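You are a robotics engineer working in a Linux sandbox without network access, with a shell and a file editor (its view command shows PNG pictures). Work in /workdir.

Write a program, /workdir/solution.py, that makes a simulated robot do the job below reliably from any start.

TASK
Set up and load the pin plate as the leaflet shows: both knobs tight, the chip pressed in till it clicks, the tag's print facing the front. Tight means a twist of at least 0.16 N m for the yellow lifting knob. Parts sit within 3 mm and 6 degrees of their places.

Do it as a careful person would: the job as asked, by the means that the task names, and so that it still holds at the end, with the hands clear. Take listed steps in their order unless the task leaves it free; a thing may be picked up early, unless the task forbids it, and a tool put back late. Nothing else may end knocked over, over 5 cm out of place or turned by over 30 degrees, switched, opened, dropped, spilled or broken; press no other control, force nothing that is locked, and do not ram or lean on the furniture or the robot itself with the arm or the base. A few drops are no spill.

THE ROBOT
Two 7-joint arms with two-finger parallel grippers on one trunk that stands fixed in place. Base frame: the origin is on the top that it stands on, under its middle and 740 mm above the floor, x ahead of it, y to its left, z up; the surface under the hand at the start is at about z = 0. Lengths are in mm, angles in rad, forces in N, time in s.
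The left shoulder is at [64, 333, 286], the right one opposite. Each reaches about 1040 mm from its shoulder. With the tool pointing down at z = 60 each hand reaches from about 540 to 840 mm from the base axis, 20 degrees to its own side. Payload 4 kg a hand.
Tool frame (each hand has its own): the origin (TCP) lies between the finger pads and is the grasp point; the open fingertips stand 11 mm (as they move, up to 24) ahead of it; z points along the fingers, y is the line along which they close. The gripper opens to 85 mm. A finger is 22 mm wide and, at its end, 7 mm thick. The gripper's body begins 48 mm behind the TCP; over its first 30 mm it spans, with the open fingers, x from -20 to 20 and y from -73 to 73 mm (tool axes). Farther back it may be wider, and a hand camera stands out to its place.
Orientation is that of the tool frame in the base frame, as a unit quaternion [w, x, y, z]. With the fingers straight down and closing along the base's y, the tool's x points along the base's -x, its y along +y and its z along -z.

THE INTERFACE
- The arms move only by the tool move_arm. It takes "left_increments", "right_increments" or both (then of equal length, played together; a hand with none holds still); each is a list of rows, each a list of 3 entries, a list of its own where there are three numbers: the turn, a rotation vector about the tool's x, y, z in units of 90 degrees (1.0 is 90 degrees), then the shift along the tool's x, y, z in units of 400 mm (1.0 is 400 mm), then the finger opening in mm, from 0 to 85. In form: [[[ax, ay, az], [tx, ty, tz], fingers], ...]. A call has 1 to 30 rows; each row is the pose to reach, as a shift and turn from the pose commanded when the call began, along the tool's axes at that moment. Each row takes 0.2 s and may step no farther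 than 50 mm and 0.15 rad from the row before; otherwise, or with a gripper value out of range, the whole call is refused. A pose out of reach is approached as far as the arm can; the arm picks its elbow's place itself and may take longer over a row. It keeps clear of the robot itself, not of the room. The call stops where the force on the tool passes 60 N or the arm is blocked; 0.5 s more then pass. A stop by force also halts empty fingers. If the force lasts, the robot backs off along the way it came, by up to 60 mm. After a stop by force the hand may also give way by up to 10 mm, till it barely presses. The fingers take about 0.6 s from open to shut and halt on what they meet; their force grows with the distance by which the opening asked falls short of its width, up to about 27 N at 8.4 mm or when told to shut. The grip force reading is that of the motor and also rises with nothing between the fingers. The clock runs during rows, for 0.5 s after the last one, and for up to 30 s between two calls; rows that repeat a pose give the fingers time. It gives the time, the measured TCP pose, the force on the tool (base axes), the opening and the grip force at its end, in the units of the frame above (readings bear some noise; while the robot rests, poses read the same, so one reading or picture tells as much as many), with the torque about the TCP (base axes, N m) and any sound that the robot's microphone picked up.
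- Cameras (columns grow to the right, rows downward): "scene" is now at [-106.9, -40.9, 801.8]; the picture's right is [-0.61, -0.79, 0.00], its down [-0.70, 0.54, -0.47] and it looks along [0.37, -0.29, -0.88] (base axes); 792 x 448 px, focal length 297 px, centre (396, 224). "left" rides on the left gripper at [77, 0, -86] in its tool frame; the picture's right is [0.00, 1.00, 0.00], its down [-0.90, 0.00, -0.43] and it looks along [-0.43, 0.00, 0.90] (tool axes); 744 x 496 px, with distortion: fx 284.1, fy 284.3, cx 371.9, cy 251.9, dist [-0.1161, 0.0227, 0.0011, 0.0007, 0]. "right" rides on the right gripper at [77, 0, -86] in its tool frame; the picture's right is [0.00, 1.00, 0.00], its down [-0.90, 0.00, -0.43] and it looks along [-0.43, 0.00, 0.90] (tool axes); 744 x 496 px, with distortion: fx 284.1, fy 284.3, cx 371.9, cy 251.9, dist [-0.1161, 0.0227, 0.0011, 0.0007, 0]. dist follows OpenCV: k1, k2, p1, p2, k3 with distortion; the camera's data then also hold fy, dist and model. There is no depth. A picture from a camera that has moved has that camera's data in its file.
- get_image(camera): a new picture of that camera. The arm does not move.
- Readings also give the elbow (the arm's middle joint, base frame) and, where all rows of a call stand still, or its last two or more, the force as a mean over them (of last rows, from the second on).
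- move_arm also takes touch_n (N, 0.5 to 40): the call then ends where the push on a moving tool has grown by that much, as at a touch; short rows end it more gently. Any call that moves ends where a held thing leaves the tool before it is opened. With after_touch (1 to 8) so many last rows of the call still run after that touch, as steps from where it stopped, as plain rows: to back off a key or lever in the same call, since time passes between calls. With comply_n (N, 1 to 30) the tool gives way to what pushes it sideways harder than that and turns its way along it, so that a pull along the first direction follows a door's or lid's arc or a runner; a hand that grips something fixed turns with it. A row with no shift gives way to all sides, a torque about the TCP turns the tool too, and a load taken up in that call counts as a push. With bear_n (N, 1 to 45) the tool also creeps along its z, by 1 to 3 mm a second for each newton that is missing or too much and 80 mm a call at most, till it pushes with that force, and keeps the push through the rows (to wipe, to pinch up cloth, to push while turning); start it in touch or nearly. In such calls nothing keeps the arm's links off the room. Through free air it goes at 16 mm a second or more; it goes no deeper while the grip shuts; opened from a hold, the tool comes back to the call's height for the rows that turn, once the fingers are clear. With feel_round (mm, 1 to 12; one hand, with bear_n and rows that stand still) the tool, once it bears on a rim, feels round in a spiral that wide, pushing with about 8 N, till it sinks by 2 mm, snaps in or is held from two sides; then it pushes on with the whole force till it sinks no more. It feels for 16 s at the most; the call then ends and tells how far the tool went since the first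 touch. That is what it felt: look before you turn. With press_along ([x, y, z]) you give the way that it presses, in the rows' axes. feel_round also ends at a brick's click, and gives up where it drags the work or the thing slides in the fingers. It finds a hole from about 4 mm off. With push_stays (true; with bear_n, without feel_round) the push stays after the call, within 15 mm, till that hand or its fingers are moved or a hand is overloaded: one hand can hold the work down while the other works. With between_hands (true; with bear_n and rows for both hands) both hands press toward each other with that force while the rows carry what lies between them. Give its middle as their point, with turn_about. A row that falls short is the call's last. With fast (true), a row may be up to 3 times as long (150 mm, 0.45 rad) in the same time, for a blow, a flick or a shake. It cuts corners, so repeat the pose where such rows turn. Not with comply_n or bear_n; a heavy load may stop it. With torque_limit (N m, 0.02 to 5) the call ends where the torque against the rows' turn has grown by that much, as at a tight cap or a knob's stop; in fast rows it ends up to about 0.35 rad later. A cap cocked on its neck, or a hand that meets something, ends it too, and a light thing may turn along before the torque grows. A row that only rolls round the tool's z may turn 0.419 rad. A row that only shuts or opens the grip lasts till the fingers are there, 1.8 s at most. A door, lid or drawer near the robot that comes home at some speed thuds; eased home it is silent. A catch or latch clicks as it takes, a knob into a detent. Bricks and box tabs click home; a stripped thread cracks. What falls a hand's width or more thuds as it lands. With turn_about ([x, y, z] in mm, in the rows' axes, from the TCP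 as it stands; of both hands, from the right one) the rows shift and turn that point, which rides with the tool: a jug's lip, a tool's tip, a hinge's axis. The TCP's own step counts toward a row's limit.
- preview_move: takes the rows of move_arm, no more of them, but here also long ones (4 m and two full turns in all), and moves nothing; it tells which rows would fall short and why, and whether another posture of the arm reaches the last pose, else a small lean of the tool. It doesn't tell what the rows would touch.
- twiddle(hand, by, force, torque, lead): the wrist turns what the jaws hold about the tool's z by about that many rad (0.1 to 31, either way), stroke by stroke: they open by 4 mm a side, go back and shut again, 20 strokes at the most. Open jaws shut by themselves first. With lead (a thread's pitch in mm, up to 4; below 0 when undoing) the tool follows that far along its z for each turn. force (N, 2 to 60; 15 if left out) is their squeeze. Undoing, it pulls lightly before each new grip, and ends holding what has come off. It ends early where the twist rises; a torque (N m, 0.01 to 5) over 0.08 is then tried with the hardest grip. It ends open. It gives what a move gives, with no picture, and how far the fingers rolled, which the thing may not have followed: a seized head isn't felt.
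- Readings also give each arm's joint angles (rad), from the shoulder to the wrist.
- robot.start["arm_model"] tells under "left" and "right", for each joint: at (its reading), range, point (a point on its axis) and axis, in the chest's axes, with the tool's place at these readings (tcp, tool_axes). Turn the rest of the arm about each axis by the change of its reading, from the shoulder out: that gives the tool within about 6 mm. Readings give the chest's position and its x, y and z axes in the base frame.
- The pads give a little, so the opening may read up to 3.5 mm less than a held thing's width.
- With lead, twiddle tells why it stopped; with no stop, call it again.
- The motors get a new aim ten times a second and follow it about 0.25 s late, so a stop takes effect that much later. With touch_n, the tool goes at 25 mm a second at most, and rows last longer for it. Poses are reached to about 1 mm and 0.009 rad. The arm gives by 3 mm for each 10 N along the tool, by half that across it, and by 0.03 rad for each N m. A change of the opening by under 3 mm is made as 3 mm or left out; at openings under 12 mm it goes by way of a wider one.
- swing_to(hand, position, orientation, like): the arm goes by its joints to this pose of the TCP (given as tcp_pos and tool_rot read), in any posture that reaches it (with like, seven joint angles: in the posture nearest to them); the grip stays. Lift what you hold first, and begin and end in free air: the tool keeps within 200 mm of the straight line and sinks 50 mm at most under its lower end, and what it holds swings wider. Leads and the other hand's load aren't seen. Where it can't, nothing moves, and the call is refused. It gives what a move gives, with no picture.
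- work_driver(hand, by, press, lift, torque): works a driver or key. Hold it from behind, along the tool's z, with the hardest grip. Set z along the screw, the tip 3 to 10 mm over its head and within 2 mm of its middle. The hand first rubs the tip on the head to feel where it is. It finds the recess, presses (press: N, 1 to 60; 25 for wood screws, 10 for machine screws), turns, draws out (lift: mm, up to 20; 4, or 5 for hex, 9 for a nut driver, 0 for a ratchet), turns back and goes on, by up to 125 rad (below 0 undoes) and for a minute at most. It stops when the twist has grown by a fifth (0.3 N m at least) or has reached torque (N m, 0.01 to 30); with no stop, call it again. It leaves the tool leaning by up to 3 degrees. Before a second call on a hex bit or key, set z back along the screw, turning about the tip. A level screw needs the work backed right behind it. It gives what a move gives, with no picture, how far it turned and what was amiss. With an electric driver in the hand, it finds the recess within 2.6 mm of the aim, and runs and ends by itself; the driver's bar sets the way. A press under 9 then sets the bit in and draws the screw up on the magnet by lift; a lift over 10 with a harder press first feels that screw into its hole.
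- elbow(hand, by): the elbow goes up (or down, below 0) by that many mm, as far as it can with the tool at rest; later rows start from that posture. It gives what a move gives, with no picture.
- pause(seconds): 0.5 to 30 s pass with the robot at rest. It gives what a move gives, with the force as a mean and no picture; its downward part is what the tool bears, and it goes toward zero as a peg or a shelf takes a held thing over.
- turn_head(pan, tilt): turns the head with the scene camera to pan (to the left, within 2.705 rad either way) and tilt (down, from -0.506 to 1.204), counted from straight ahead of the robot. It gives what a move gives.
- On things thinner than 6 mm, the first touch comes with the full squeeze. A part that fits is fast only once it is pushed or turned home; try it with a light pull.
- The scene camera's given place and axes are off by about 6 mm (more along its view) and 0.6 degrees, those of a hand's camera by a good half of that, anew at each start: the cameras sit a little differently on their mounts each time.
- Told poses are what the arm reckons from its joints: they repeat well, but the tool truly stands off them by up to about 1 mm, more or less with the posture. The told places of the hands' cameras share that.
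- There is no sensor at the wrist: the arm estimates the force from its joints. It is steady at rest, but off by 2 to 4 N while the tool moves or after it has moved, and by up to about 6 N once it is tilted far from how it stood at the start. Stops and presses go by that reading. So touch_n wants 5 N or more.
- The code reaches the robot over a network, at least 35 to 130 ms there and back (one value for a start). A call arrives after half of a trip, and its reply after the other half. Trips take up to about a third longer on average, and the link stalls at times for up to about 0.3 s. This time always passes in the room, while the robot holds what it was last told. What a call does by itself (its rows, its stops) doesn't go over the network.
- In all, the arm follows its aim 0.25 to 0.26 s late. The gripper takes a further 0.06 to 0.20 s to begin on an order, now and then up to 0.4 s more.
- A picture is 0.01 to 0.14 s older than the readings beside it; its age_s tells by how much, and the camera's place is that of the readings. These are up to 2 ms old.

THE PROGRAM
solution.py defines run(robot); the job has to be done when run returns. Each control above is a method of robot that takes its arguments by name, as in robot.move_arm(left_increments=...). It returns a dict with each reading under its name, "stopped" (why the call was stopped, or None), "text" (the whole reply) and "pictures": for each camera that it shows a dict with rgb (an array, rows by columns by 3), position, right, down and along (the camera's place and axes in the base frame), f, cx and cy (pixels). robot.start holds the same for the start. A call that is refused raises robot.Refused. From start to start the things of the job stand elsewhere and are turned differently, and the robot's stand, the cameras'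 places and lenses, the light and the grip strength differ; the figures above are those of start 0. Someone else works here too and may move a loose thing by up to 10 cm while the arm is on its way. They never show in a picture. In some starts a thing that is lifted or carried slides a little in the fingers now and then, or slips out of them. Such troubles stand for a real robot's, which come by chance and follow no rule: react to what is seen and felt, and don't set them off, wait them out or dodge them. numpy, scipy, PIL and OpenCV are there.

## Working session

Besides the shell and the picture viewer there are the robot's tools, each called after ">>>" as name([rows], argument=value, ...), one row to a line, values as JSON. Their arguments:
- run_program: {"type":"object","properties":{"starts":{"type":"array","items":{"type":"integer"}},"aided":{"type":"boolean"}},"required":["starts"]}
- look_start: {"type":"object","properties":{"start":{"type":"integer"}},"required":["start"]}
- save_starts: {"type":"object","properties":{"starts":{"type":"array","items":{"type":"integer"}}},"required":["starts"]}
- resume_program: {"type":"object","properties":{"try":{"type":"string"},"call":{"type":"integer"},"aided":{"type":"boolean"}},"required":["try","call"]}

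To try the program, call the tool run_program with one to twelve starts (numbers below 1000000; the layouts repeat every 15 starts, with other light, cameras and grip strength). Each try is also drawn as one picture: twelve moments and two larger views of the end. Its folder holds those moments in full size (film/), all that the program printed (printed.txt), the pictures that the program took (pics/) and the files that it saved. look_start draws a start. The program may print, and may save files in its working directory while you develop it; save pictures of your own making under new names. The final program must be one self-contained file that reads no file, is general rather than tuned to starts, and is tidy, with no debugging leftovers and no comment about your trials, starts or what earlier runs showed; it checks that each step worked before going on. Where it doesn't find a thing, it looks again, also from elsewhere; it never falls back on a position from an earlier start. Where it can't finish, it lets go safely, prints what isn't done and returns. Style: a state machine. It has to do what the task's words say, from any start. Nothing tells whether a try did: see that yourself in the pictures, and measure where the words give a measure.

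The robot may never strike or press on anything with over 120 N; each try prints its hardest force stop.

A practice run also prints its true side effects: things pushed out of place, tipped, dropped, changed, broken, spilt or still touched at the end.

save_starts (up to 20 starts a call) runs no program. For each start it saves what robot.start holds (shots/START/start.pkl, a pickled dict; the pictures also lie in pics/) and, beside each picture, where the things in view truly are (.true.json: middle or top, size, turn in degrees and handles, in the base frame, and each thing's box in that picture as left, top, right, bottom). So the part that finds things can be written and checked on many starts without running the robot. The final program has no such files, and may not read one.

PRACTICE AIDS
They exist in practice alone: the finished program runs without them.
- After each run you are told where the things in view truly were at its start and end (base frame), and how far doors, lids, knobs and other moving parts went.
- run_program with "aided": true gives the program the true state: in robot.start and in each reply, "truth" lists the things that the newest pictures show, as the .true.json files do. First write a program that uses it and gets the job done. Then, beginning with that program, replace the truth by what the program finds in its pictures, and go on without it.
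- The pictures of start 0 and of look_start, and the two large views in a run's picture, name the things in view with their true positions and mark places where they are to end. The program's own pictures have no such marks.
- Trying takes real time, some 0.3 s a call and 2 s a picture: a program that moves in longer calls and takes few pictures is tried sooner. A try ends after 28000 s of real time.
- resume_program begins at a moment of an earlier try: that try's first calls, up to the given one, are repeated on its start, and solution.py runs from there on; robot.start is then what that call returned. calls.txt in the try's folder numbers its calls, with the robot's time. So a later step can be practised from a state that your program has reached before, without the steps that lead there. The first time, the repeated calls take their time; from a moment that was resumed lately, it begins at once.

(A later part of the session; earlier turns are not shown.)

```bash
cd /workdir; cat src/44_parts.py src/46_bench.py
```

```text
# ----------------------------------------- finding parts by their outlines

# How well an outline has to agree for a part to have stayed where it was put, to be seen, and to be certain.
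STAYED, SEEN, CERTAIN = 0.21, 0.33, 0.42
LEGIBLE = 0.75
COLOURS = {
    PIN: lambda red, blue, light: light < -0.55,
    TAG: lambda red, blue, light: (red < -0.28) & (blue < 0.18),
    CHIP: lambda red, blue, light: (blue > 0.47) & (light > -0.9),
    KNOB: lambda red, blue, light: (blue < -0.3) & (blue < -0.5 - 1.8 * red),
    BRASS: lambda red, blue, light: (blue < -0.2) & (blue > -0.65 - 1.8 * red),
    ALUMINIUM: lambda red, blue, light: (red < -0.1) & (blue > 0.15) & (blue < 0.45) & (light > -0.6),
}


def in_sight(points, eye, parts, margin):
    """Whether the line from each point to `eye` misses all the parts by a margin."""
    line = points + np.multiply.outer(np.arange(0, 140, 5), unit(eye - points))
    hidden = np.zeros(points.shape[:-1], bool)
    for part in parts:
        hidden |= part.contains(line, margin).any(0)
    return ~hidden


def outline(part, eye, plate):
    """The ends (n, 2, 3) of short pieces of the part's edges, as far as they are in sight from `eye`."""
    kind = part.kind
    if kind is TAG:
        corners = np.array(list(itertools.product((-1, 1), (-1, 1), (0, 1)))) * (kind.radius, TAG_WIDTH / 2, kind.length)
        lines = [(a, b) for a, b in itertools.combinations(corners, 2) if (a != b).sum() == 1]
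        chains = []
    else:
        x, y, _ = (eye - part.foot) @ part.frame
        aside = np.arccos(min(kind.radius / max(np.hypot(x, y), 1e-6), 1))
        lines = [(r * out + z * UP, next_r * out + next_z * UP)
                 for out in level(np.arctan2(y, x) + vec(-aside, aside))
                 for (z, r), (next_z, next_r) in zip(kind.profile, kind.profile[1:]) if next_z > z]
        chains = [r * level(np.linspace(0, 2 * np.pi, 25)) + z * UP for z, r in kind.profile]
    chains += [np.linspace(a, b, int(norm(b - a) / 3) + 2) for a, b in lines]
    ends = part.foot + np.concatenate([np.stack([chain[:-1], chain[1:]], 1) for chain in chains]) @ part.frame.T
    middles = ends.mean(1)
    sight = middles + unit(eye - middles) * vec(1.5, 3, 5, 8, 12, 18, 25, 35)[:, None, None]
    return ends[~part.contains(sight, -0.35).any(0) & ~plate.hides(middles, eye)]


def blanked(view, parts, plate):
    """A copy of the view in which these parts are blanked out."""
    cover = np.zeros_like(view.free)
    for part in parts:
        pixels = view.project(outline(part, view.origin, plate)).reshape(-1, 2)
        if len(pixels) and unit(part.middle - view.origin) @ view.axes[:, 2] > 0.4:
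            cv2.fillConvexPoly(cover, cv2.convexHull(pixels.round().astype(np.int32)), 1)
    rest = copy.copy(view)
    rest.free = view.free * (1 - cv2.dilate(cover, np.ones((5, 5), np.uint8)))
    rest.edges, rest.tints = view.edges * rest.free[..., None], view.tints
    return rest


def agreement(part, views, plate, motions=np.zeros((1, 6))):
    """How well (up to 1) the part's outline lies on edges in the views,
    after each small motion: a shift, and a turn about its middle."""
    total, weight = np.zeros(len(motions)), 30.0
    for view in views:
        u, v = view.project(part.middle)
        if not (0 < u < view.free.shape[1] and 0 < v < view.free.shape[0]):
            continue
        ends = outline(part, view.origin, plate)
        if not len(ends):
            continue
        middles = ends.mean(1)
        pixels = view.project(middles)
        du, dv = (view.project(ends[:, 1]) - view.project(ends[:, 0])).T
        length = np.hypot(du, dv) + 1e-6
        flows = [*np.eye(3), *(np.cross(axis, middles - part.middle) for axis in np.eye(3))]
        slopes = np.stack([view.project(middles + 0.01 * flow) - pixels for flow in flows]) / 0.01
        edges = cv2.remap(view.edges, (pixels + np.tensordot(motions, slopes, 1)).astype(np.float32), None, cv2.INTER_LINEAR)
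        total += edges[..., 0] @ ((dv ** 2 - du ** 2) / length) - edges[..., 1] @ (2 * du * dv / length)
        weight += length @ view.sample(middles[None])[1][0]
    return total / weight


def fit(part, views, plate, shifts, spin=np.zeros(3), passes=2):
    """Moves a part till its outline suits the views best: either way along each of the
    vectors `shifts`, and by the turn `spin`. Gives the part, and its agreement."""
    ways = np.array([(*shift, 0, 0, 0) for shift in shifts] + [(0, 0, 0, *spin)], float)
    step = min(1.3 * norm(view.origin - part.middle) / view.focal[0] for view in views)
    for last in np.arange(passes) == 1:
        counts = np.ceil((norm(ways[:, :3]) + norm(ways[:, 3:]) * part.kind.length / 2) / step).astype(int)
        shares = itertools.product(*(np.arange(-count, count + 1) / max(count, 1) for count in counts))
        motions = np.array(list(shares)) @ ways
        scores = agreement(part, views, plate, motions)
        weights = np.maximum(scores - scores.max() + 0.08 * last + 1e-9, 0)
        part = part.moved(*np.average(motions, 0, weights).reshape(2, 3))
        ways, step = 2.5 * ways / np.maximum(counts, 2.5)[:, None], step / 2.5
    return part, scores.max()


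def fit_resting(part, views, plate, reach, passes=2):
    """Fits a part that may slide and turn on the top that it rests on."""
    round_from_above = part.kind is not TAG and part.on_end and not part.leaning
    return fit(part, views, plate, reach * np.eye(3)[:2], UP * (0.0 if round_from_above else 0.13), passes)


def fit_free(part, views, plate, spreads=(6, 6, 4, 3, 2, 1.5, 1, 0.5)):
    """Fits a part that may be askew in any way, by random motions of these sizes in turn."""
    kind, random = part.kind, np.random.default_rng(0)
    for spread in spreads:
        motions = random.normal(0, spread, (1000, 6)) * random.uniform(0, 1, (1000, 1)) * np.repeat((1, 2 / kind.length), 3)
        scores = agreement(part, views, plate, motions)
        part = part.moved(*motions[scores.argmax()].reshape(2, 3))
    if kind is TAG:
        return part, scores.max()
    x, y, z = -part.axis if len(kind.profile) == 2 and part.axis[2] < 0 else part.axis
    tilt = np.arctan2(np.hypot(x, y), z)
    square = np.round(tilt / (np.pi / 2)) * np.pi / 2
    frame = about(2, np.arctan2(y, x)) @ about(1, square if abs(tilt - square) < 4 / kind.length else tilt)
    return centred(kind, part.middle, frame), scores.max()


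def above_floor(part, plate):
    return part.middle[2] > plate.floor(part.middle) + part.kind.radius - 2.5


def second_look(part, score, views, plate):
    """The part as it was fitted or, where that suits the views clearly better, askew."""
    if score > 0.5 and not part.lying:
        return part
    propped = [part.moved(10 * UP, 0.45 * way) for way in level(HEADINGS[::6]) if part.lying]
    askew, better = max((fit_free(guess, views, plate) for guess in [part, *propped]), key=lambda find: find[1])
    plausible = norm(askew.middle - part.middle) < 0.35 * part.kind.length and above_floor(askew, plate)
    return askew if askew.tilt > 0.12 and plausible and better > max(score + 0.06, CERTAIN) else part


def resting(kind, lying):
    """The ways that a part can rest on a flat top: the height of its middle, and its frames."""
    ends = (0.0, np.pi) if len(kind.profile) > 2 else (0.0,)
    headings = np.arange(0, np.pi, np.pi / 12) if lying or kind is TAG else (0.0,)
    frames = [about(2, heading) @ about(1, end - lying * np.pi / 2) for heading in headings for end in ends]
    return kind.radius if lying else kind.length / 2, frames


def share(views, plate, points, colour, doubt=0.0):
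    """Of the views that show each point, and `doubt` more, the share in which it has a colour."""
    votes, count = 0.0, doubt
    for view in views:
        tints, shown = view.sample(points, view.tints)
        shown &= ~plate.hides(points, view.origin)
        votes, count = votes + shown * colour(*np.moveaxis(tints, -1, 0)), count + shown
    return (votes / np.maximum(count, 2)).astype(np.float32)


def seeds(kind, height, views, plate, bench):
    """Places where the middle of such a part may be at this height over the floor, the likeliest first."""
    points = bench.points + (plate.floor(bench.points) + height)[..., None] * UP
    votes = share(views, plate, points + max(height - 5, 0) * UP, COLOURS[kind])
    core = cv2.blur(votes, (max(int(kind.radius / MAP_STEP), 2),) * 2)
    rank = core + cv2.GaussianBlur(votes, (0, 0), 6 / MAP_STEP) - 0.5 * cv2.GaussianBlur(votes, (0, 0), 30 / MAP_STEP)
    rank[(core < 0.55) | ~bench.open] = 0
    while rank.max() > 0:
        i, j = np.unravel_index(rank.argmax(), rank.shape)
        cv2.circle(rank, (int(j), int(i)), int(13 / MAP_STEP), 0, -1)
        yield points[i, j]


def overlap(a, b):
    return a.contains(b.balls()[:, :3], 0.5 * b.kind.radius).any()


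def best_pose(kind, spot, views, plate, postures):
    """The resting pose near a spot that suits the views best, and its agreement."""
    finds = []
    for height, frames in (resting(kind, lying) for lying in postures):
        middle = vec(*spot[:2], plate.floor(spot) + height)
        finds += [fit(centred(kind, middle, frame), views, plate, 9 * np.eye(3)[:2], passes=1)
                  for frame in frames]
    return max(finds, key=lambda find: find[1])


def search(kind, count, views, plate, bench, known):
    """Up to `count` parts of a kind that rest on the bench, the plate or a rack, besides those known."""
    views, finds = [blanked(view, known, plate) for view in views], []
    for lying, most in ((False, 400), (True, 100)):
        for seed in itertools.islice(seeds(kind, resting(kind, lying)[0], views, plate, bench), most):
            certain = [part for part, score in finds if score > CERTAIN]
            if len(certain) >= count:
                break
            if any(part.contains(seed, 4) for part in known + certain):
                continue
            part, score = best_pose(kind, seed, views, plate, [lying])
            if score > 0.75 * SEEN and not any(overlap(other, part) for other in known + certain):
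                finds.append(fit_resting(best_pose(kind, part.middle, views, plate, [False, True])[0], views, plate, 2))
    parts = []
    for part, score in sorted(finds, key=lambda find: -find[1]):
        if score > SEEN and len(parts) < count and not any(overlap(other, part) for other in known + parts):
            parts.append(second_look(part, score, views, plate))
    return parts


def blobs(kind, views, plate, bench):
    """Places at any height where the views agree on a lump of the kind's colour, the likeliest first."""
    steps = vec(5, MAP_STEP, MAP_STEP)
    points = bench.points + np.arange(3, 100, steps[0])[:, None, None, None] * UP
    votes = np.stack([share(views, plate, layer, COLOURS[kind], 3) ** 3 for layer in points])
    votes *= bench.open & (points[..., 2] > plate.floor(bench.points))
    size = max(0.7 * kind.radius, 4)
    rank = gaussian_filter(votes, size / steps, mode="constant") - 2 * gaussian_filter(votes, 3 * size / steps, mode="constant")
    tops = (rank == maximum_filter(rank, 7)) & (rank > 0.02)
    return points[tops][np.argsort(-rank[tops])]


def search_askew(kind, views, plate, bench, known):
    """A part that leans on something or lies on top of other parts: a list of one, or of none."""
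    views, finds = [blanked(view, known, plate) for view in views], []
    for spot in blobs(kind, views, plate, bench)[:6]:
        near = sorted(views, key=lambda view: norm(view.origin - spot))[:8]
        rough = [fit_free(centred(kind, spot, frame), near, plate, (8, 6, 4)) for frame in Rotation.random(60, 0).as_matrix()]
        fine = [fit_free(part, views, plate) for part, _ in sorted(rough, key=lambda find: -find[1])[:4]]
        finds += [(part, score) for part, score in fine
                  if score > SEEN and above_floor(part, plate) and not any(overlap(other, part) for other in known)]
        if any(score > CERTAIN for _, score in finds):
            break
    return [part for part, _ in sorted(finds, key=lambda find: -find[1])[:1]]


def lettering(tag, views, plate):
    """How well (up to 1) the tag's front matches its two lines of white print, in the view that matches best."""
    y, z = np.meshgrid(np.arange(-20, 20.5), np.arange(4, 44.5))
    points = tag.foot + np.stack([np.full_like(y, TAG.radius), y, z], -1) @ tag.frame.T
    printed = (np.abs(z - 37) < 4.5) & (np.abs(y) < 19) | (np.abs(z - 25) < 4.5) & (np.abs(y) < 12)
    matches = [0.0]
    for view in views:
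        tints, shown = view.sample(points, view.tints)
        shown &= ~plate.hides(points, view.origin)
        white, green = gaussian_filter(tints[..., 0] + tints[..., 2], 1.5), COLOURS[TAG](*np.moveaxis(tints, -1, 0))
        if unit(view.origin - tag.middle) @ tag.frame[:, 0] < 0.2 or shown.mean() < 0.65:
            continue
        if green[shown & ~printed].mean() > 0.6 and white[shown & printed].mean() > white[shown & ~printed].mean() + 0.1:
            matches.append(np.corrcoef(white[shown], gaussian_filter(1.0 * printed, 1.5)[shown])[0, 1])
    return max(matches)


def read_tag(tag, views, plate):
    """The tag with its frame set by its print, as far as the views show that."""
    turns = [about(2, a) @ about(0, b) for a in (0, np.pi) for b in np.arange(4) * np.pi / 2]
    variants = [tag.moved(np.zeros(3), tag.frame @ turn_of(t)) for t in turns]
    scores = [lettering(variant, views, plate) for variant in variants]
    if max(scores) > LEGIBLE:
        return variants[np.argmax(scores)]
    return variants[4] if tag.frame[2, 0] > 0.8 else tag
# ------------------------------------------------ the bench and the leaflet

MAP_STEP = 2.0
LEAFLET_LEAN, LEAFLET_LENGTH = np.radians(27), 320.0


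def wooden(red, blue, light):
    return (np.abs(red) < 0.09) & (np.abs(blue) < 0.14) & (light > -0.8)


def leaflet_box(edge, yaw, half_width):
    """The leaflet as a box that leans back from the middle of its lower edge."""
    axes = about(2, yaw) @ about(1, -LEAFLET_LEAN)
    return edge + axes @ vec(-70, 0, LEAFLET_LENGTH / 2), (70, half_width, LEAFLET_LENGTH / 2), axes


class Bench:
    """A map of the bench top: where a part may be, where it is bare, and where the leaflet stands."""

    def __init__(self, views, plate, columns):
        self.points = grid(*WORK_AREA, MAP_STEP, plate.origin[2])
        wood = share(views, plate, self.points, wooden)
        top = np.zeros(wood.shape, np.uint8)
        solid = cv2.erode((wood > 0.4).astype(np.uint8), np.ones((3, 3), np.uint8))
        cv2.fillConvexPoly(top, cv2.convexHull(cv2.findNonZero(solid)), 1)
        self.open = top > 0
        for column in columns:
            self.open &= norm(self.points[..., :2] - column[:2]) > 48
        self.leaflet = self._find_leaflet(wood > 0.15)
        if self.leaflet:
            edge, yaw, half_width = self.leaflet
            local = (self.points - edge) @ about(2, yaw)
            self.open &= (local[..., 0] > 0) | (np.abs(local[..., 1]) > half_width)
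        bare = np.pad((wood > 0.4) & self.open, 1).astype(np.uint8)
        self.room = MAP_STEP * cv2.distanceTransform(cv2.medianBlur(bare, 5) * np.pad(top, 1), cv2.DIST_L2, 5)[1:-1, 1:-1]

    def _find_leaflet(self, wood):
        """The longest straight border with wood before it and none behind: its middle, yaw and half length."""
        middle = self.points[0, wood.shape[1] // 2]
        best = 200.0, None
        for yaw in np.radians(np.arange(-20, 20.5, 0.5)):
            strip = middle + grid((0, -600), (220, 600), MAP_STEP, 0.0) @ about(2, yaw).T
            cells = np.moveaxis((strip[..., :2] - WORK_AREA[0]) / MAP_STEP, -1, 0)
            seen = map_coordinates(wood.astype(np.float32), cells, order=1, cval=1.0)
            border = (seen[4:] - seen[:-4]) * (cells[0, :-4] > 0)
            row = border.sum(-1).argmax()
            if MAP_STEP * border[row].sum() > best[0]:
                runs, _ = label(cv2.blur(seen[max(row - 3, 0)][None], (5, 1))[0] < 0.5)
                along = strip[row + 2, runs == np.bincount(runs, border[row] * (runs > 0)).argmax()]
                best = MAP_STEP * border[row].sum(), (along.mean(0), yaw, norm(along[-1] - along[0]) / 2 + 8)
        return best[1]

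    def bare_spots(self, parts):
        """Roomy places, well apart, to set a part down on."""
        room = self.room.copy()
        for part in parts:
            room = np.minimum(room, norm(self.points[..., :2] - part.middle[:2]) - part.kind.length / 2).astype(np.float32)
        spots = []
        while room.max() > 38:
            i, j = np.unravel_index(room.argmax(), room.shape)
            cv2.circle(room, (int(j), int(i)), int(70 / MAP_STEP), 0, -1)
            spots.append(self.points[i, j])
        return spots
```

```bash
cd /workdir; cat src/50_cell.py
```

```text
# ------------------------------------------- the robot, and what it knows

CAMERA = vec(77, 0, -86)
# A camera's place, and the tool's heading and lean in degrees.
PARKING = {"right": ((120, -770, 420), 270, 0), "left": ((330, 400, 420), 180, 0)}
LOOKOUTS = {
    "right": (((80, -660, 400), 180, 5), ((50, -570, 380), 250, 0), ((340, -400, 330), 350, 0),
              ((350, -230, 330), 20, -10), ((330, -480, 250), 300, -10), ((290, -700, 390), 330, 0)),
    "left": (((130, -110, 380), 180, 5), ((230, -280, 300), 230, 20), ((310, -60, 390), 330, 5)),
}
LEANS = np.radians(np.arange(-180, 180, 11.25))
TIP_LEANS = np.radians(np.arange(-40, 41, 5))
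STROKE = np.pi


@dataclass
class Station:
    """A tool pose at a part or its place, and the posture that is `rise` above it."""
    cost: float
    hand: Hand
    pos: np.ndarray
    axes: np.ndarray
    rise: float
    above: np.ndarray

    def cost_from(self, q):
        return self.cost + travel_cost(q, self.above)

    def resembles(self, other):
        return self.hand is other.hand and norm(self.pos - other.pos) < 25 and np.trace(self.axes.T @ other.axes) > 2.85


@dataclass
class Transfer:
    """One hand's way to take a part to a goal in one grip."""
    cost: float
    part: Part
    goal: Goal
    grasp: Grasp
    opening: float
    pick: Station
    place: Station
    setbacks: int = 0

    @property
    def gripped(self):
        return max(self.grasp.width - 4, 1) < self.pick.hand.opening < self.grasp.width + 2.5


@dataclass
class Drag:
    """A way to move a part along with the shut fingertips: on top of a round one, or behind a tag."""
    part: Part
    station: Station
    shift: np.ndarray


class Cell:
    """The two arms, and the room as last seen."""

    def __init__(self, robot):
        self.readings = dict(robot.start)
        self.hands = {side: Hand(robot, self.readings, side) for side in SIDES}
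        self.mounts = {side: np.zeros(6) for side in SIDES}
        self.plate, self.bench = None, None
        self.parts, self.shunned, self.drags, self.holds = [], [], [], {}
        self.random = np.random.default_rng(0)
        self.parking = {side: self.viewpoint(hand, *PARKING[side], alone=True) for side, hand in self.hands.items()}

    def partner(self, hand):
        return self.hands[SIDES[1 - SIDES.index(hand.side)]]

    @property
    def travel_height(self):
        return max([60.0] + [part.span[1] for part in self.parts]) + 18

    def planner(self, hand, without=None, other=None):
        """A planner for one arm, with the other arm in the posture `other`."""
        columns, fixtures, things = Obstacles(), Obstacles(), Obstacles()
        for shoulder in (each.arm.shoulder for each in self.hands.values()):
            columns.capsule(shoulder * (1, 1, 0), shoulder, COLUMN_RADIUS)
        fixtures.box((70, 0, -50), (360, 1000, 50), np.eye(3))
        # The robot's mast and head, the wall, and the neighbouring job.
        things.post((0, 0), 52, 85)
        things.box((15, 0, 95), (68, 35, 22), np.eye(3))
        things.capsule((0, 0, 100), (-150, 0, 740), 35)
        things.capsule((-130, 0, 790), (-130, 0, 790), 110)
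        things.box((-390, 0, 500), (100, 1500, 1000), np.eye(3))
        things.box((70, 600, 0), (360, 600 - WORK_AREA[1][1], 150), np.eye(3))
        # Until the leaflet is found, the whole back of the bench is kept clear for it.
        things.box(*leaflet_box(*(self.bench and self.bench.leaflet or (vec(30, -400, 0), 0.0, 500))))
        if self.plate:
            for middle, half, top in BLOCKS:
                fixtures.box(self.plate.at(middle, 0), (*half, top), about(2, self.plate.yaw))
        for part in self.parts:
            if part is not without:
                part.block(things)
        if other is not None:
            for capsule in self.partner(hand).capsules(other):
                things.capsule(*capsule)
        return Planner(hand.arm, columns, fixtures, things, self.travel_height)

    # ---- going places

    def go(self, hand, q, balls, load=None):
        planner = self.planner(hand, load, self.partner(hand).joints)
        path = load and planner.path(hand.joints, q, balls, True) or planner.path(hand.joints, q, balls, False)
        if not path:
            raise Setback(f"the {hand.side} arm has no clear way")
        for posture in path:
            hand.swing(posture)

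    def viewpoint(self, hand, camera, heading, lean, alone=False):
        """An easy posture that has the hand's camera at a place, or None."""
        offsets = vec(-30, -20, -10, 0, 10, 20, 30)
        axes = tool_axes(np.radians(heading + offsets), np.radians(np.full(len(offsets), lean)))
        planner = self.planner(hand, other=None if alone else self.partner(hand).joints)
        cost, pose, q = planner.postures(vec(*camera) - axes @ CAMERA, axes, hand_balls(85))
        cost = cost + travel_cost(q, hand.joints) + 0.1 * np.maximum(np.abs(offsets[pose]) - 10, 0)
        easy = (q[:, 5] > 0) & (planner.link_gap(q) > 15) if len(q) else []
        return q[easy][cost[easy].argmin()] if np.any(easy) else None

    def park(self, hand):
        q = self.parking[hand.side]
        if norm(hand.arm.forward(q)[0][7] - hand.pos) > 10:
            self.go(hand, q, hand_balls(hand.opening))

    def arrive(self, station, opening):
        """Brings an empty hand over a station, with the other arm out of the way."""
        hand = station.hand
        self.park(self.partner(hand))
        hand.grip(opening)
        self.go(hand, station.above, hand_balls(opening))

    # ---- looking

    def picture(self, hand):
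        """A view with its camera where the arm reckons it, so that what it shows is right for that arm."""
        picture = hand.call("get_image", camera=hand.side)["pictures"][hand.side]
        return View(picture, hand.side, self.mounts[hand.side], np.r_[hand.balls(), self.partner(hand).balls()])

    def anchor(self, view):
        """Places a view's camera by those of the plate's holes that no part hides."""
        holes = self.plate.at(PLATE_HOLES[:, :2], PLATE_HOLES[:, 2])
        view.holes = spot_holes(view, self.plate, PLATE_HOLES[in_sight(holes, view.origin, self.parts, 7)], 3.0)
        settle(view, self.plate, self.mounts[view.side])
        return view

    def bias(self, hand, point):
        """How far the arm's own reckoning of a point on the plate is off, as its camera shows."""
        view = self.picture(hand)
        origin, axes = view.origin, view.axes
        self.anchor(view)
        return origin + axes @ view.axes.T @ (point - view.origin) - point

    def look_around(self, stray, focus):
        """Views of the whole work area, from places up to `stray` away
        from the usual lookouts, and from close around `focus` if it is given."""
        views = []
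        for side, first in zip(SIDES, (0, 45)):
            hand = self.hands[side]
            self.park(self.partner(hand))
            hand.grip(85)
            headings = range(first, 360, 90) if focus is not None else ()
            close = [(vec(*focus[:2], 220) + 85 * level(np.radians(heading)), heading, 0) for heading in headings]
            for camera, heading, lean in [*LOOKOUTS[side], *close]:
                away = stray * self.random.uniform(-1, 1, (6, 4)) * np.linspace(1, 0, 6)[:, None]
                options = (self.viewpoint(hand, camera + off[:3] * (1, 1, 0.4), heading + 0.6 * off[3], lean) for off in away)
                q = next((q for q in options if q is not None), None)
                if q is not None:
                    self.go(hand, q, hand_balls(85))
                    views.append(self.picture(hand))
        if not self.plate:
            self._find_plate(views)
        for view in views:
            view.correct(self.mounts[view.side])
            self.anchor(view)
        self.bench = Bench(views, self.plate, [np.zeros(3), self.hands["right"].arm.root])
        return views

    def _find_plate(self, views):
        matches = [(match_plate(view), len(view.holes[0])) for view in views]
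        plate, holes = max(matches, key=lambda match: match[1], default=(None, 0))
        if not holes:
            raise Setback("the plate is not in sight")
        plate, mounts = calibrate(views, plate, self.mounts)
        for view in views:
            view.correct(mounts[view.side])
            view.holes = spot_holes(view, plate, PLATE_HOLES, 3.0)
        if min(sum(len(view.holes[0]) for view in views if view.side == side) for side in SIDES) < 30:
            raise Setback("too few of the plate's holes are in sight")
        self.plate, self.mounts = calibrate(views, plate, mounts)

    # ---- planning the work

    def stations(self, hand, part, pos, axes, balls, rise, roll=0.0):
        """The ways to have a hand at any of these poses at a part, with the other arm parked.
        Those that resemble one which has failed cost more."""
        planner = self.planner(hand, part, self.parking[self.partner(hand).side])
        stations = [Station(cost, hand, pos[pose], axes[pose], rise, q)
                    for cost, pose, q in zip(*planner.postures(pos, axes, balls, rise, roll))]
        for station in stations:
            station.cost += 3 * sum(station.resembles(other) for other in self.shunned)
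        return stations

    def tip_stations(self, part, point, width, opening, leans=(0.0,), roll=0.0):
        """The ways to bring either hand's fingertips, as they stand at `width`, down to a point at a part; the easiest first."""
        options = []
        for hand, lean in itertools.product(self.hands.values(), leans):
            axes = tool_axes(HEADINGS, np.full(len(HEADINGS), lean))
            pos = point - axes @ vec(-PAD_HALF_WIDTH * np.sign(lean), 0, fingertip(width))
            for station in self.stations(hand, part, pos, axes, hand_balls(opening), self.travel_height + 4 - point[2], roll):
                options.append((station.cost_from(hand.joints) + 4 * abs(lean), station))
        return [station for _, station in sorted(options, key=lambda option: option[0])]

    def holding(self, hand, without, grasp, opening, spot, roll=0.0):
        """The stations at which a hand would hold a part at a spot. They are kept in `holds` till the room changes."""
        key = hand, without, opening, roll, *np.r_[grasp.part.foot, grasp.part.frame.flat, spot.foot, spot.frame.flat].round(2)
        if key not in self.holds:
            balls = np.r_[hand_balls(opening), hand_balls(grasp.width)]
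            lowest = (spot.balls()[:, 2] - spot.balls()[:, 3]).min()
            self.holds[key] = self.stations(hand, without, *grasp.poses(spot), balls, self.travel_height + 2 - lowest, roll)
        return self.holds[key]

    def grasps(self, part, goal, cramped):
        """The holds that suit a part both where it is and at a goal."""
        stands = (part, self.plate.floor(part.middle)), (goal.entry if goal.screwed else goal.place, goal.ground)
        if part.leaning and part.kind is not TAG and goal.depth > 5:
            return []
        # A tag is taken by its edges if it lies or is to be laid down, and else by its faces.
        by_faces = not (part.lying or goal.place.lying)
        headings = vec(0, np.pi) + np.pi / 2 * by_faces if part.kind is TAG else (0.0,)
        frames = [tool_axes(heading, lean).T for lean in ([0.0] if goal.screwed else LEANS) for heading in headings]
        if cramped and not part.on_end:
            frames += [tool_axes(0.0, lean).T @ about(0, end) for lean in LEANS for end in (-np.pi / 2, np.pi / 2)]
        return [grasp for frame in frames for grasp in make_grasps(part.kind, frame, stands, cramped)]

    def plan(self, parts, goal, cramped=False):
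        """The easiest transfer of any of these parts to a goal in one grip, or None."""
        offers = []
        for part in parts:
            for grasp, play in itertools.product(self.grasps(part, goal, cramped), (12, 6, 4) if cramped else (12, 6)):
                leans = vec(*(grasp.poses(spot)[1][0, 2, 0] for spot in (part, goal.entry)))
                handicap = 0.6 * np.abs(leans).sum() + 1.5 * max(-leans[0], 0) + 0.15 * grasp.shy + 0.15 * (12 - play)
                offers += [(handicap, part, grasp, grasp.width + play, hand) for hand in self.hands.values()]
        best, least = None, np.inf
        for handicap, part, grasp, opening, hand in sorted(offers, key=lambda offer: offer[0]):
            if handicap + 0.5 > least:
                break
            if len(parts) == 1 and not self.holding(hand, part, grasp, opening, part):
                continue
            in_the_way = part if norm(part.middle - goal.place.middle) < 100 else None
            places = self.holding(hand, in_the_way, grasp, opening, goal.entry, goal.screwed * STROKE / 2)
            hopeful = places and handicap + 0.5 + min(place.cost for place in places) < least
            picks = hopeful and self.holding(hand, part, grasp, opening, part)
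            if not picks:
                continue
            starts, ends = (np.array([station.above for station in stations]) for stations in (picks, places))
            costs = np.add.outer([pick.cost_from(hand.joints) for pick in picks], [place.cost for place in places])
            costs += handicap + travel_cost(starts[:, None], ends)
            if costs.min() < least:
                i, j = np.unravel_index(costs.argmin(), costs.shape)
                best, least = Transfer(costs.min(), part, goal, grasp, opening, picks[i], places[j]), costs.min()
        return best

    def halts(self, part, upright):
        """Free places where a part can be left, upright or on its side: in a rack, or on the bench, well in reach."""
        kind, root = part.kind, self.hands["right"].arm.root
        others = [other for other in self.parts if other is not part]
        for rack in rack_places(self.plate):
            if rack.place.kind is kind and not any(overlap(rack.place, other) for other in others):
                if upright:
                    yield rack
                elif kind is TAG:
                    for side in (-np.pi / 2, np.pi / 2):
                        yield Goal(0, rack.place.moved(UP, side * rack.place.frame[:, 0]), rack.ground)
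        if upright and kind is TAG:
            return
        tipped = about(1, -np.copysign(np.pi / 2, part.frame[2, 0]))
        frames, height = ([np.eye(3)], kind.length / 2) if upright else (about(2, np.arange(4) * np.pi / 2) @ tipped, kind.radius)
        spots = sorted(self.bench.bare_spots(others), key=lambda spot: abs(norm(spot - root) - 330) + 0.6 * abs(spot[0] - 260))
        for spot, frame in itertools.product(spots[:6], frames):
            yield Goal(0, centred(kind, spot + height * UP, frame), spot[2])

    @contextmanager
    def supposing(self, part, *instead):
        """Lets plans be made as if the part were elsewhere, or gone."""
        kept = self.parts, self.holds
        self.parts, self.holds = [other for other in self.parts if other is not part] + list(instead), {}
        try:
            yield
        finally:
            self.parts, self.holds = kept

    def relay(self, part, goal):
        """The first of up to three transfers that bring a part to a goal, or None."""
        def leads_on(halt, goals):
            with self.supposing(part, halt.place):
                return any(self.plan([halt.place], onward) for onward in goals)

        stands = list(itertools.islice((halt for halt in self.halts(part, True) if leads_on(halt, [goal])), 4))
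        sides = list(self.halts(part, False)) if stands else []
        for cramped, halt in itertools.product((False, True), stands + sides):
            first = self.plan([part], halt, cramped)
            if first and (halt in stands or leads_on(halt, [goal, *stands])):
                return first
        return None

    def ways_out(self, part, planner):
        """Level shifts that would leave a lying part with more room around it, the best first.
        None goes the way of an earlier drag that left it where it was."""
        cloud = grid(part.middle - 56, part.middle + 56, 2.0, part.middle[2]).reshape(-1, 3)
        below = cloud * (1, 1, 0) + (part.middle[2] - part.kind.radius + 1.5) * UP
        body, around = below[part.contains(cloud, -1.0)], below[part.contains(cloud, 18)]
        shares = np.linspace(0, 1, 13)[:, None, None]

        def crowd(shift):
            """How hemmed in the part is once it has moved so far: by things around it, and by the arm's column."""
            column = planner.columns.gap((part.middle + shift)[None], 0.0)
            return planner.solid(around + shift).mean() + 0.003 * max(70 - column, 0)

        failed = [unit(drag.shift) for drag in self.drags if norm(drag.part.middle - part.middle) < 5]
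        ways = [way for way in level(HEADINGS) if all(way @ other < 0.9 for other in failed)]
        options, now = [], crowd(np.zeros(3))
        for length, way in itertools.product((14, 28, 42, 56, 80), ways):
            # A round part rolls, and so follows only half of what the fingers do across it.
            shift = length * way
            across = (shift - part.axis * (part.axis @ shift)) * (1, 1, 0) * (part.kind is not TAG)
            moved, end = shift - across / 2, part.middle + shift
            inside = (end > CARRY_SPACE[0]).all() and (end < CARRY_SPACE[1]).all()
            cost = crowd(moved) + 0.0003 * length
            if norm(across) < 15 and inside and self.plate.floor(end) == self.plate.floor(part.middle) and cost < now - 0.01:
                touching = planner.solid(body + shares * moved).sum(-1)
                options += [(cost, shift)] * int(touching.max() <= touching[0])
        return [shift for _, shift in sorted(options, key=lambda option: option[0])]

    def drag(self, part):
        """The best drag that the fingers have room for, or None."""
        planner, stations = self.planner(self.hands["right"], part), None
        for shift in self.ways_out(part, planner)[:15] if part.lying else ():
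            if part.kind is TAG:
                back = unit(-shift) * (((part.balls()[:, :3] - part.middle) @ unit(-shift)).max() + 20)
                point = vec(*(part.middle + back)[:2], self.plate.floor(part.middle) + 1.5)
                stations, shift = self.tip_stations(None, point, 0, 0, TIP_LEANS[::2]), shift + 8 * unit(shift)
            elif stations is None:
                stations = self.tip_stations(part, vec(*part.middle[:2], part.span[1]), 0, 0, TIP_LEANS)
            for station in stations[:200]:
                if planner.fits(np.linspace(station.pos, station.pos + shift, 13), station.axes, hand_balls(0)).all():
                    return Drag(part, station, shift)
        return None

    def make_room(self, part, goal, movable):
        """A transfer that takes away one of the `movable` parts which keeps the fingers from this one, or None."""
        near = sorted(movable, key=lambda other: norm(other.middle - part.middle) - other.kind.radius)
        for other in [other for other in near if other is not part and norm(other.middle - part.middle) < 90][:4]:
            with self.supposing(other):
                helps = self.relay(part, goal)
            for halt in self.halts(other, True) if helps else ():
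                transfer = norm(halt.place.middle - part.middle) > 100 and self.plan([other], halt)
                if transfer:
                    return transfer
        return None
```

```bash
cd /workdir; cat src/60_job.py
```

```text
# ------------------------------------------------------- the state machine

MOST_SETBACKS, MOST_MOVES, MOST_DRAGS = 20, 70, 8
PITCH = 1.25
# Well over the 0.16 N m asked for, as the wrist's torque reading is rough.
TIGHT = 0.33
CHIP_PUSH = 25.0


class Job:
    """Each state is a method that returns the next state; a Setback leads to `recover`."""

    def __init__(self, robot):
        self.cell = Cell(robot)
        self.goals, self.stuck = [], []
        self.goal = self.move = self.station = self.focus = None
        self.held = False
        self.setbacks = self.fruitless = self.moves = self.checked_step = 0

    def run(self):
        state = self.survey
        while state:
            try:
                state = state()
            except (Setback, ArithmeticError, LookupError, ValueError, cv2.error) as setback:
                print(f"{state.__name__}: {setback}")
                self.setbacks += 1
                self.fruitless += 1
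                state = self.recover if self.setbacks <= MOST_SETBACKS + 2 else None
        self.report()

    def report(self):
        for goal in self.goals:
            if not goal.done:
                x, y = self.cell.plate.local(goal.place.foot)
                print(f"Not done: the {goal.place.kind.name} at ({x:.0f}, {y:.0f}) on the plate.")
        if not self.goals:
            print("Nothing is done: the plate was not found.")
        elif all(goal.done for goal in self.goals):
            print("The pin plate is set up and loaded.")

    # ---- taking stock

    def survey(self):
        """Looks at everything afresh; after setbacks in a row, from other places."""
        cell = self.cell
        views = cell.look_around(60.0 * (self.fruitless > 1), self.focus)
        if not self.goals:
            root = cell.hands["right"].arm.root
            self.goals = sorted(leaflet_goals(cell.plate), key=lambda goal: (goal.step, norm(goal.place.foot - root)))
        loose, cell.parts, self.stuck = self.loose(), [], []
        for part in loose:
            found, score = fit_resting(part, views, cell.plate, 2)
            if score > CERTAIN and not part.upright:
                cell.parts.append(second_look(found, score, views, cell.plate))
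        placed = [goal.place for goal in self.goals if goal.part]
        for goal in self.goals:
            others = [place for place in placed if place is not goal.place]
            self._review(goal, [view for view in views if in_sight(goal.place.head, view.origin, others, 3)] or views)
        for rack in rack_places(cell.plate):
            score = fit_resting(rack.place, views, cell.plate, 1.5)[1]
            if score > SEEN and not self._taken(rack.place):
                self._note([second_look(rack.place, score, views, cell.plate)], views)
        for kind in KINDS:
            if self._missing(kind) > 0:
                self._note(search(kind, self._missing(kind), views, cell.plate, cell.bench, cell.parts), views)
        for kind in KINDS:
            if self._missing(kind) > 0 and self.fruitless:
                self._note(search_askew(kind, views, cell.plate, cell.bench, cell.parts), views)
        self.checked_step = min((goal.step for goal in self.goals if not goal.done), default=None)
        return self.choose if self.checked_step else self.leave

    def loose(self):
        return [part for part in self.cell.parts if not any(goal.part is part for goal in self.goals)]

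    def _missing(self, kind):
        return sum(goal.place.kind is kind for goal in self.goals) - sum(part.kind is kind for part in self.cell.parts)

    def _note(self, parts, views):
        self.cell.parts += [read_tag(part, views, self.cell.plate) if part.kind is TAG else part for part in parts]

    def _taken(self, place):
        return any(part.kind is place.kind and overlap(place, part) for part in self.cell.parts)

    def _sighting(self, goal, views):
        """The part at a goal, anywhere from proud of it to home, and its agreement."""
        shifts = np.diag([1.2, 1.2, goal.proud / 2])
        return fit(goal.place.moved(goal.proud / 2 * UP), views, self.cell.plate, shifts)

    def _review(self, goal, views):
        """Notes whether the views show the goal filled."""
        part, score = self._sighting(goal, views)
        coloured = share(views, self.cell.plate, part.head[None, None] - 3 * UP, COLOURS[part.kind]).max() > 0.4
        goal.part = None
        if (score > STAYED if goal.done else score > SEEN and coloured) and not self._taken(goal.place):
            self._note([second_look(part, score, views, self.cell.plate)], views)
            part = self.cell.parts[-1]
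            if not part.leaning and norm(turn_of(part.frame.T @ goal.place.frame)) < 0.5:
                goal.part = part
        goal.done = goal.part is not None and (goal.done or not goal.proud)

    def choose(self):
        """Takes up a goal of the earliest step that is not done, once a survey has confirmed the steps before."""
        self.station = None
        waiting = [goal for goal in self.goals if not goal.done]
        if not waiting or waiting[0].step > self.checked_step:
            return self.survey
        self.moves += 1
        if self.moves > MOST_MOVES:
            return self.leave
        waiting = [goal for goal in waiting if goal.step == waiting[0].step]
        for goal in waiting:
            if goal.part:
                self.goal = goal
                return self.press if goal.place.kind is CHIP else self.tighten
        self.cell.holds = {}
        self.move = next(filter(None, self._moves(waiting)), None)
        if not self.move:
            raise Setback(f"no {waiting[0].place.kind.name} is in sight and in reach")
        return self.fetch if isinstance(self.move, Transfer) else self.drag

    def _moves(self, waiting):
        """Tries to plan transfers and drags, the most wanted first. Parts that do not stand upright
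        need the most room, so they lead. One that nothing helps has to wait for the next survey."""
        cell = self.cell
        movable = [part for part in cell.parts if not any(goal.part is part and goal.proud for goal in self.goals)]
        easiest = {goal.place.kind: goal for goal in self.goals if not goal.done}
        for upright in (False, True):
            parts = [part for part in self.loose() if part.upright == upright and part.kind in easiest and part not in self.stuck]
            parts = [part for part in parts if not upright or easiest[part.kind] in waiting]
            yield from (cell.plan([part for part in parts if part.kind is goal.place.kind], goal) for goal in waiting)
            yield from (cell.relay(part, easiest[part.kind]) for part in parts)
            yield from (cell.drag(part) for part in parts if len(cell.drags) < MOST_DRAGS)
            yield from (cell.make_room(part, easiest[part.kind], movable) for part in parts)
            self.stuck += parts

    # ---- moving a part

    def fetch(self):
        """Closes in on the part with two looks, and grips it."""
        cell, transfer = self.cell, self.move
        self.station, hand, part = transfer.pick, transfer.pick.hand, transfer.part
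        cell.arrive(transfer.pick, transfer.opening)
        views = [cell.picture(hand)]
        pos, axes = self._sight_part(views, 7)
        tips = carry(hand_balls(transfer.opening), pos, axes)[:, 2].min() - 4
        hover = max((part.balls()[:, 2] + part.balls()[:, 3]).max() + 3 - tips, 15)
        hand.move(pos + hover * UP, axes)
        views.append(cell.picture(hand))
        pos, axes = self._sight_part(views, 3)
        hand.move(pos + hover * UP, axes)
        if hand.touch(pos, force=10) and hand.pos[2] > pos[2] + 2:
            raise Setback(f"the fingers met something at the {part.kind.name}")
        hand.grip(0)
        self._check_grip()
        self.held = True
        for goal in self.goals:
            if goal.part is part:
                goal.part, goal.done = None, False
        return self.lift

    def _sight_part(self, views, reach):
        """Finds the part again near where it was, and gives the tool pose that grips it."""
        transfer, plate = self.move, self.cell.plate
        others, middles = [other for other in self.cell.parts if other is not transfer.part], transfer.part.balls()[:, :3]
        views = [view for view in views if in_sight(middles, view.origin, others, 0).mean() > 0.3] or views[:1]
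        views = [blanked(view, [other for other in others if not in_sight(middles, view.origin, [other], 2).all()], plate)
                 for view in views]
        part, _ = fit_resting(transfer.part, views, plate, reach)
        if fit_resting(part, views[-1:], plate, 1)[1] < 0.9 * SEEN:
            raise Setback(f"the {part.kind.name} is not where it was")
        transfer.part.put(part)
        pos, axes = transfer.grasp.poses(part)
        nearest = np.einsum("nij,ij->n", axes, transfer.pick.axes).argmax()
        return pos[nearest], axes[nearest]

    def _check_grip(self):
        if not self.move.gripped:
            raise Setback(f"the jaws do not hold the {self.move.part.kind.name} as they should")

    def lift(self):
        hand = self.move.pick.hand
        pos = hand.aim[0]
        hand.move(pos + 16 * UP, step=6)
        hand.move(pos + self.move.pick.rise * UP)
        self._check_grip()
        return self.carry

    def carry(self):
        transfer = self.move
        self.station, hand = transfer.place, transfer.place.hand
        self.cell.go(hand, transfer.place.above, np.r_[hand_balls(hand.opening), transfer.grasp.part.balls()], transfer.part)
        self._check_grip()
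        return self.seat

    def seat(self):
        """Lowers the part till it bears, and feels for the hole if it stands on the rim."""
        transfer = self.move
        hand, goal = transfer.place.hand, transfer.goal
        aim = transfer.place.pos + self.cell.bias(hand, goal.place.middle) * (goal.step > 0)
        hand.heard = ""
        hand.move(aim + transfer.place.rise * UP, transfer.place.axes)
        hand.touch(aim - 8 * UP)
        self._check_grip()
        if goal.screwed:
            return self.thread
        if goal.proud:
            hand.push(CHIP_PUSH)
        elif goal.depth > 5 and not self._is_in(hand, aim, goal):
            hand.bear_down(12, 2, feel_round=4)
            if not self._is_in(hand, aim, goal):
                raise Setback(f"the {goal.place.kind.name} does not go in")
        return self.release

    @staticmethod
    def _is_in(hand, aim, goal):
        """Whether the part has entered its hole. A hand that stays high may stand on
        the rim, or the part has slid down in the jaws: then the hole holds it from the sides."""
        aside = 3 * hand.axes[:, 1]
        return hand.pos[2] - aim[2] < goal.depth - 6 or hand.follows(3 * UP, 3 * UP - aside, 3 * UP + aside) < 3.8

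    def thread(self):
        """Starts the knob on its stud, and tries it with a light pull."""
        hand = self.move.place.hand
        for sink in (1.5, 4.0):
            hand.roll(STROKE / 2, sink)
            if hand.follows(5 * UP) < 2:
                return self.release
            hand.roll(-STROKE / 2)
        raise Setback("the knob has not caught its thread")

    def release(self):
        """Lets go, and checks from above that the part stayed where it was put."""
        cell, transfer = self.cell, self.move
        hand, goal, part = transfer.place.hand, transfer.goal, transfer.part
        hand.grip(transfer.opening)
        self.held = False
        home = not goal.proud or part.kind is CHIP and "snap" in hand.heard
        part.put(goal.place if home else goal.entry)
        self._rise(hand, transfer.place)
        view = cell.anchor(cell.picture(hand))
        if goal.step:
            found, score = self._sighting(goal, [view])
        else:
            found, score = fit_resting(part, [view], cell.plate, 12)
            part.put(found)
        if score < STAYED:
            raise Setback(f"the {part.kind.name} did not stay where it was put")
        if goal.step:
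            goal.part, goal.done = part, home
            self.fruitless, self.focus = 0, None
        return self.choose

    @staticmethod
    def _rise(hand, station):
        hand.move(hand.aim[0] + 20 * UP, step=10)
        hand.move(station.pos + station.rise * UP)

    def _hover(self, stations, opening, point):
        """Brings an empty hand over the first of these stations at a point. Gives the hand, and where its TCP has to go."""
        if not stations:
            raise Setback("neither hand can get there")
        self.station = station = stations[0]
        self.cell.arrive(station, opening)
        aim = station.pos + self.cell.bias(station.hand, point)
        station.hand.move(aim + station.rise * UP, station.axes)
        return station.hand, aim

    def drag(self):
        """Drags a part that the jaws cannot get around into the open."""
        drag = self.move
        self.cell.drags.append(drag)
        hand, aim = self._hover([drag.station], 0, drag.part.middle)
        if not hand.touch(aim - 7 * UP, force=6) or hand.pos[2] > aim[2] + 5:
            raise Setback(f"the {drag.part.kind.name} is not where it was")
        hand.move(hand.aim[0] + (1.5 if drag.part.kind is TAG else -3.0) * UP)
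        hand.touch(hand.aim[0] + drag.shift, force=18)
        self.focus, self.station = hand.pos, None
        self._rise(hand, drag.station)
        return self.survey

    # ---- making parts fast

    def press(self):
        """Presses the chip with the shut fingertips till it clicks. One that sinks
        to the pocket's floor without a click is upside down."""
        cell, goal = self.cell, self.goal
        hand, aim = self._hover(cell.tip_stations(goal.part, goal.place.head, 0, 0, TIP_LEANS), 0, goal.place.head)
        hand.heard = ""
        if not hand.touch(aim - 10 * UP, force=6):
            raise Setback("the chip is not in its pocket")
        hand.push(CHIP_PUSH)
        home = hand.pos[2] < aim[2] + 2.5
        self._rise(hand, self.station)
        if "snap" in hand.heard:
            goal.part.put(goal.place)
            goal.done = True
        else:
            goal.part.put(goal.place.moved(np.zeros(3), vec(0, np.pi, 0)) if home else goal.entry)
            goal.part = None
        return self.choose

    def tighten(self):
        """Runs the knob down stroke by stroke with a light grip, till it resists a firm one."""
        cell, goal = self.cell, self.goal
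        opening = 2 * KNOB.radius + 12
        neck = vec(*goal.place.foot[:2], goal.ground + 3)
        stations = cell.tip_stations(goal.part, neck, 2 * KNOB.radius, opening, roll=STROKE)
        hand, aim = self._hover(stations, opening, goal.place.head)
        if hand.touch(aim, force=10):
            raise Setback("the fingers met something at the knob")
        stroke = next((angle for angle in STROKE * vec(1, 0.75, 0.5, 0.25) if hand.can_roll(angle)), None)
        if stroke is None:
            raise Setback("the wrist cannot turn the knob")
        start, frame = hand.aim
        for count in range(int(2 * np.pi * (goal.proud / PITCH + 4) / stroke)):
            if self._resists(hand):
                goal.part.put(goal.place)
                goal.done = True
                break
            hand.grip(2 * KNOB.radius - 3)
            rest = stroke - turn_of(frame.T @ hand.aim[1])[2]
            hand.roll(rest, sink=PITCH * rest / (2 * np.pi))
            hand.grip(opening)
            # Each stroke starts at another part of the knob's lobes.
            hand.roll((count + 1) % 3 * np.pi / 12 - stroke, sink=hand.aim[0][2] - start[2])
        hand.grip(opening)
        self._rise(hand, self.station)
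        if not goal.done:
            raise Setback("the knob does not get tight")
        return self.choose

    @staticmethod
    def _resists(hand):
        """Grips hard and turns by small steps: True if the twist is over TIGHT for two of them, or far over it."""
        hand.grip(0)
        if abs(hand.opening - 2 * KNOB.radius) > 4:
            raise Setback("the jaws do not hold the knob")
        slack, twists = hand.twist, []
        for _ in range(5):
            hand.roll(0.02)
            twists.append(hand.twist - slack)
            if twists[-1] > 1.5 * TIGHT:
                return True
            if len(twists) > 1 and not TIGHT / 2 < min(twists[-2:]) < TIGHT:
                break
        return min(twists[-2:]) >= TIGHT

    # ---- when something has gone wrong, and at the end

    def recover(self):
        """Finds another way to set down what is still held. Else it lets go, and gets both hands up."""
        cell = self.cell
        if self.station:
            cell.shunned.append(self.station)
            self.focus, self.station = self.station.hand.pos, None
        if self.held:
            hand, self.held = self.move.pick.hand, False
            hand.grip(0)
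            if hand.opening > 1 and self.setbacks <= MOST_SETBACKS and self._reroute():
                self.held = True
                return self.carry
            if hand.opening > 1:
                hand.touch(hand.aim[0] - min(hand.pos[2], 110) * UP)
        for hand in cell.hands.values():
            if hand.asked < max(hand.opening - 1, 1):
                hand.grip(hand.opening + 8)
            self._get_up(hand, hand_balls(hand.opening))
        return self.survey if self.setbacks <= MOST_SETBACKS and self.fruitless < 8 else self.leave

    def _get_up(self, hand, balls):
        lowest = (carry(balls, hand.pos, hand.axes)[:, 2] - balls[:, 3]).min()
        if lowest < self.cell.travel_height:
            hand.move(hand.aim[0] + (self.cell.travel_height + 4 - lowest) * UP, step=10)

    def _reroute(self):
        """Gives the held part another way to its goal if this is its first setback, or else to a halt."""
        cell, transfer = self.cell, self.move
        hand, part, grasp = transfer.pick.hand, transfer.part, transfer.grasp
        transfer.setbacks += 1
        if transfer.setbacks > 4:
            return False
        goals = [transfer.goal] if transfer.setbacks == 1 and transfer.gripped else []
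        goals += sorted([*cell.halts(part, True), *cell.halts(part, False)], key=lambda halt: halt.ground)
        cell.holds = {}
        transfer.opening += max(hand.opening - grasp.width, 0)
        grasp.width = hand.opening
        for goal in goals:
            places = cell.holding(hand, part, grasp, transfer.opening, goal.entry, goal.screwed * STROKE / 2)
            if places:
                self._get_up(hand, np.r_[hand_balls(hand.opening), grasp.part.balls()])
                transfer.goal, transfer.place = goal, min(places, key=lambda place: place.cost_from(hand.joints))
                return True
        return False

    def leave(self):
        for hand in self.cell.hands.values():
            self.cell.park(hand)
        return None


def run(robot):
    Job(robot).run()
```

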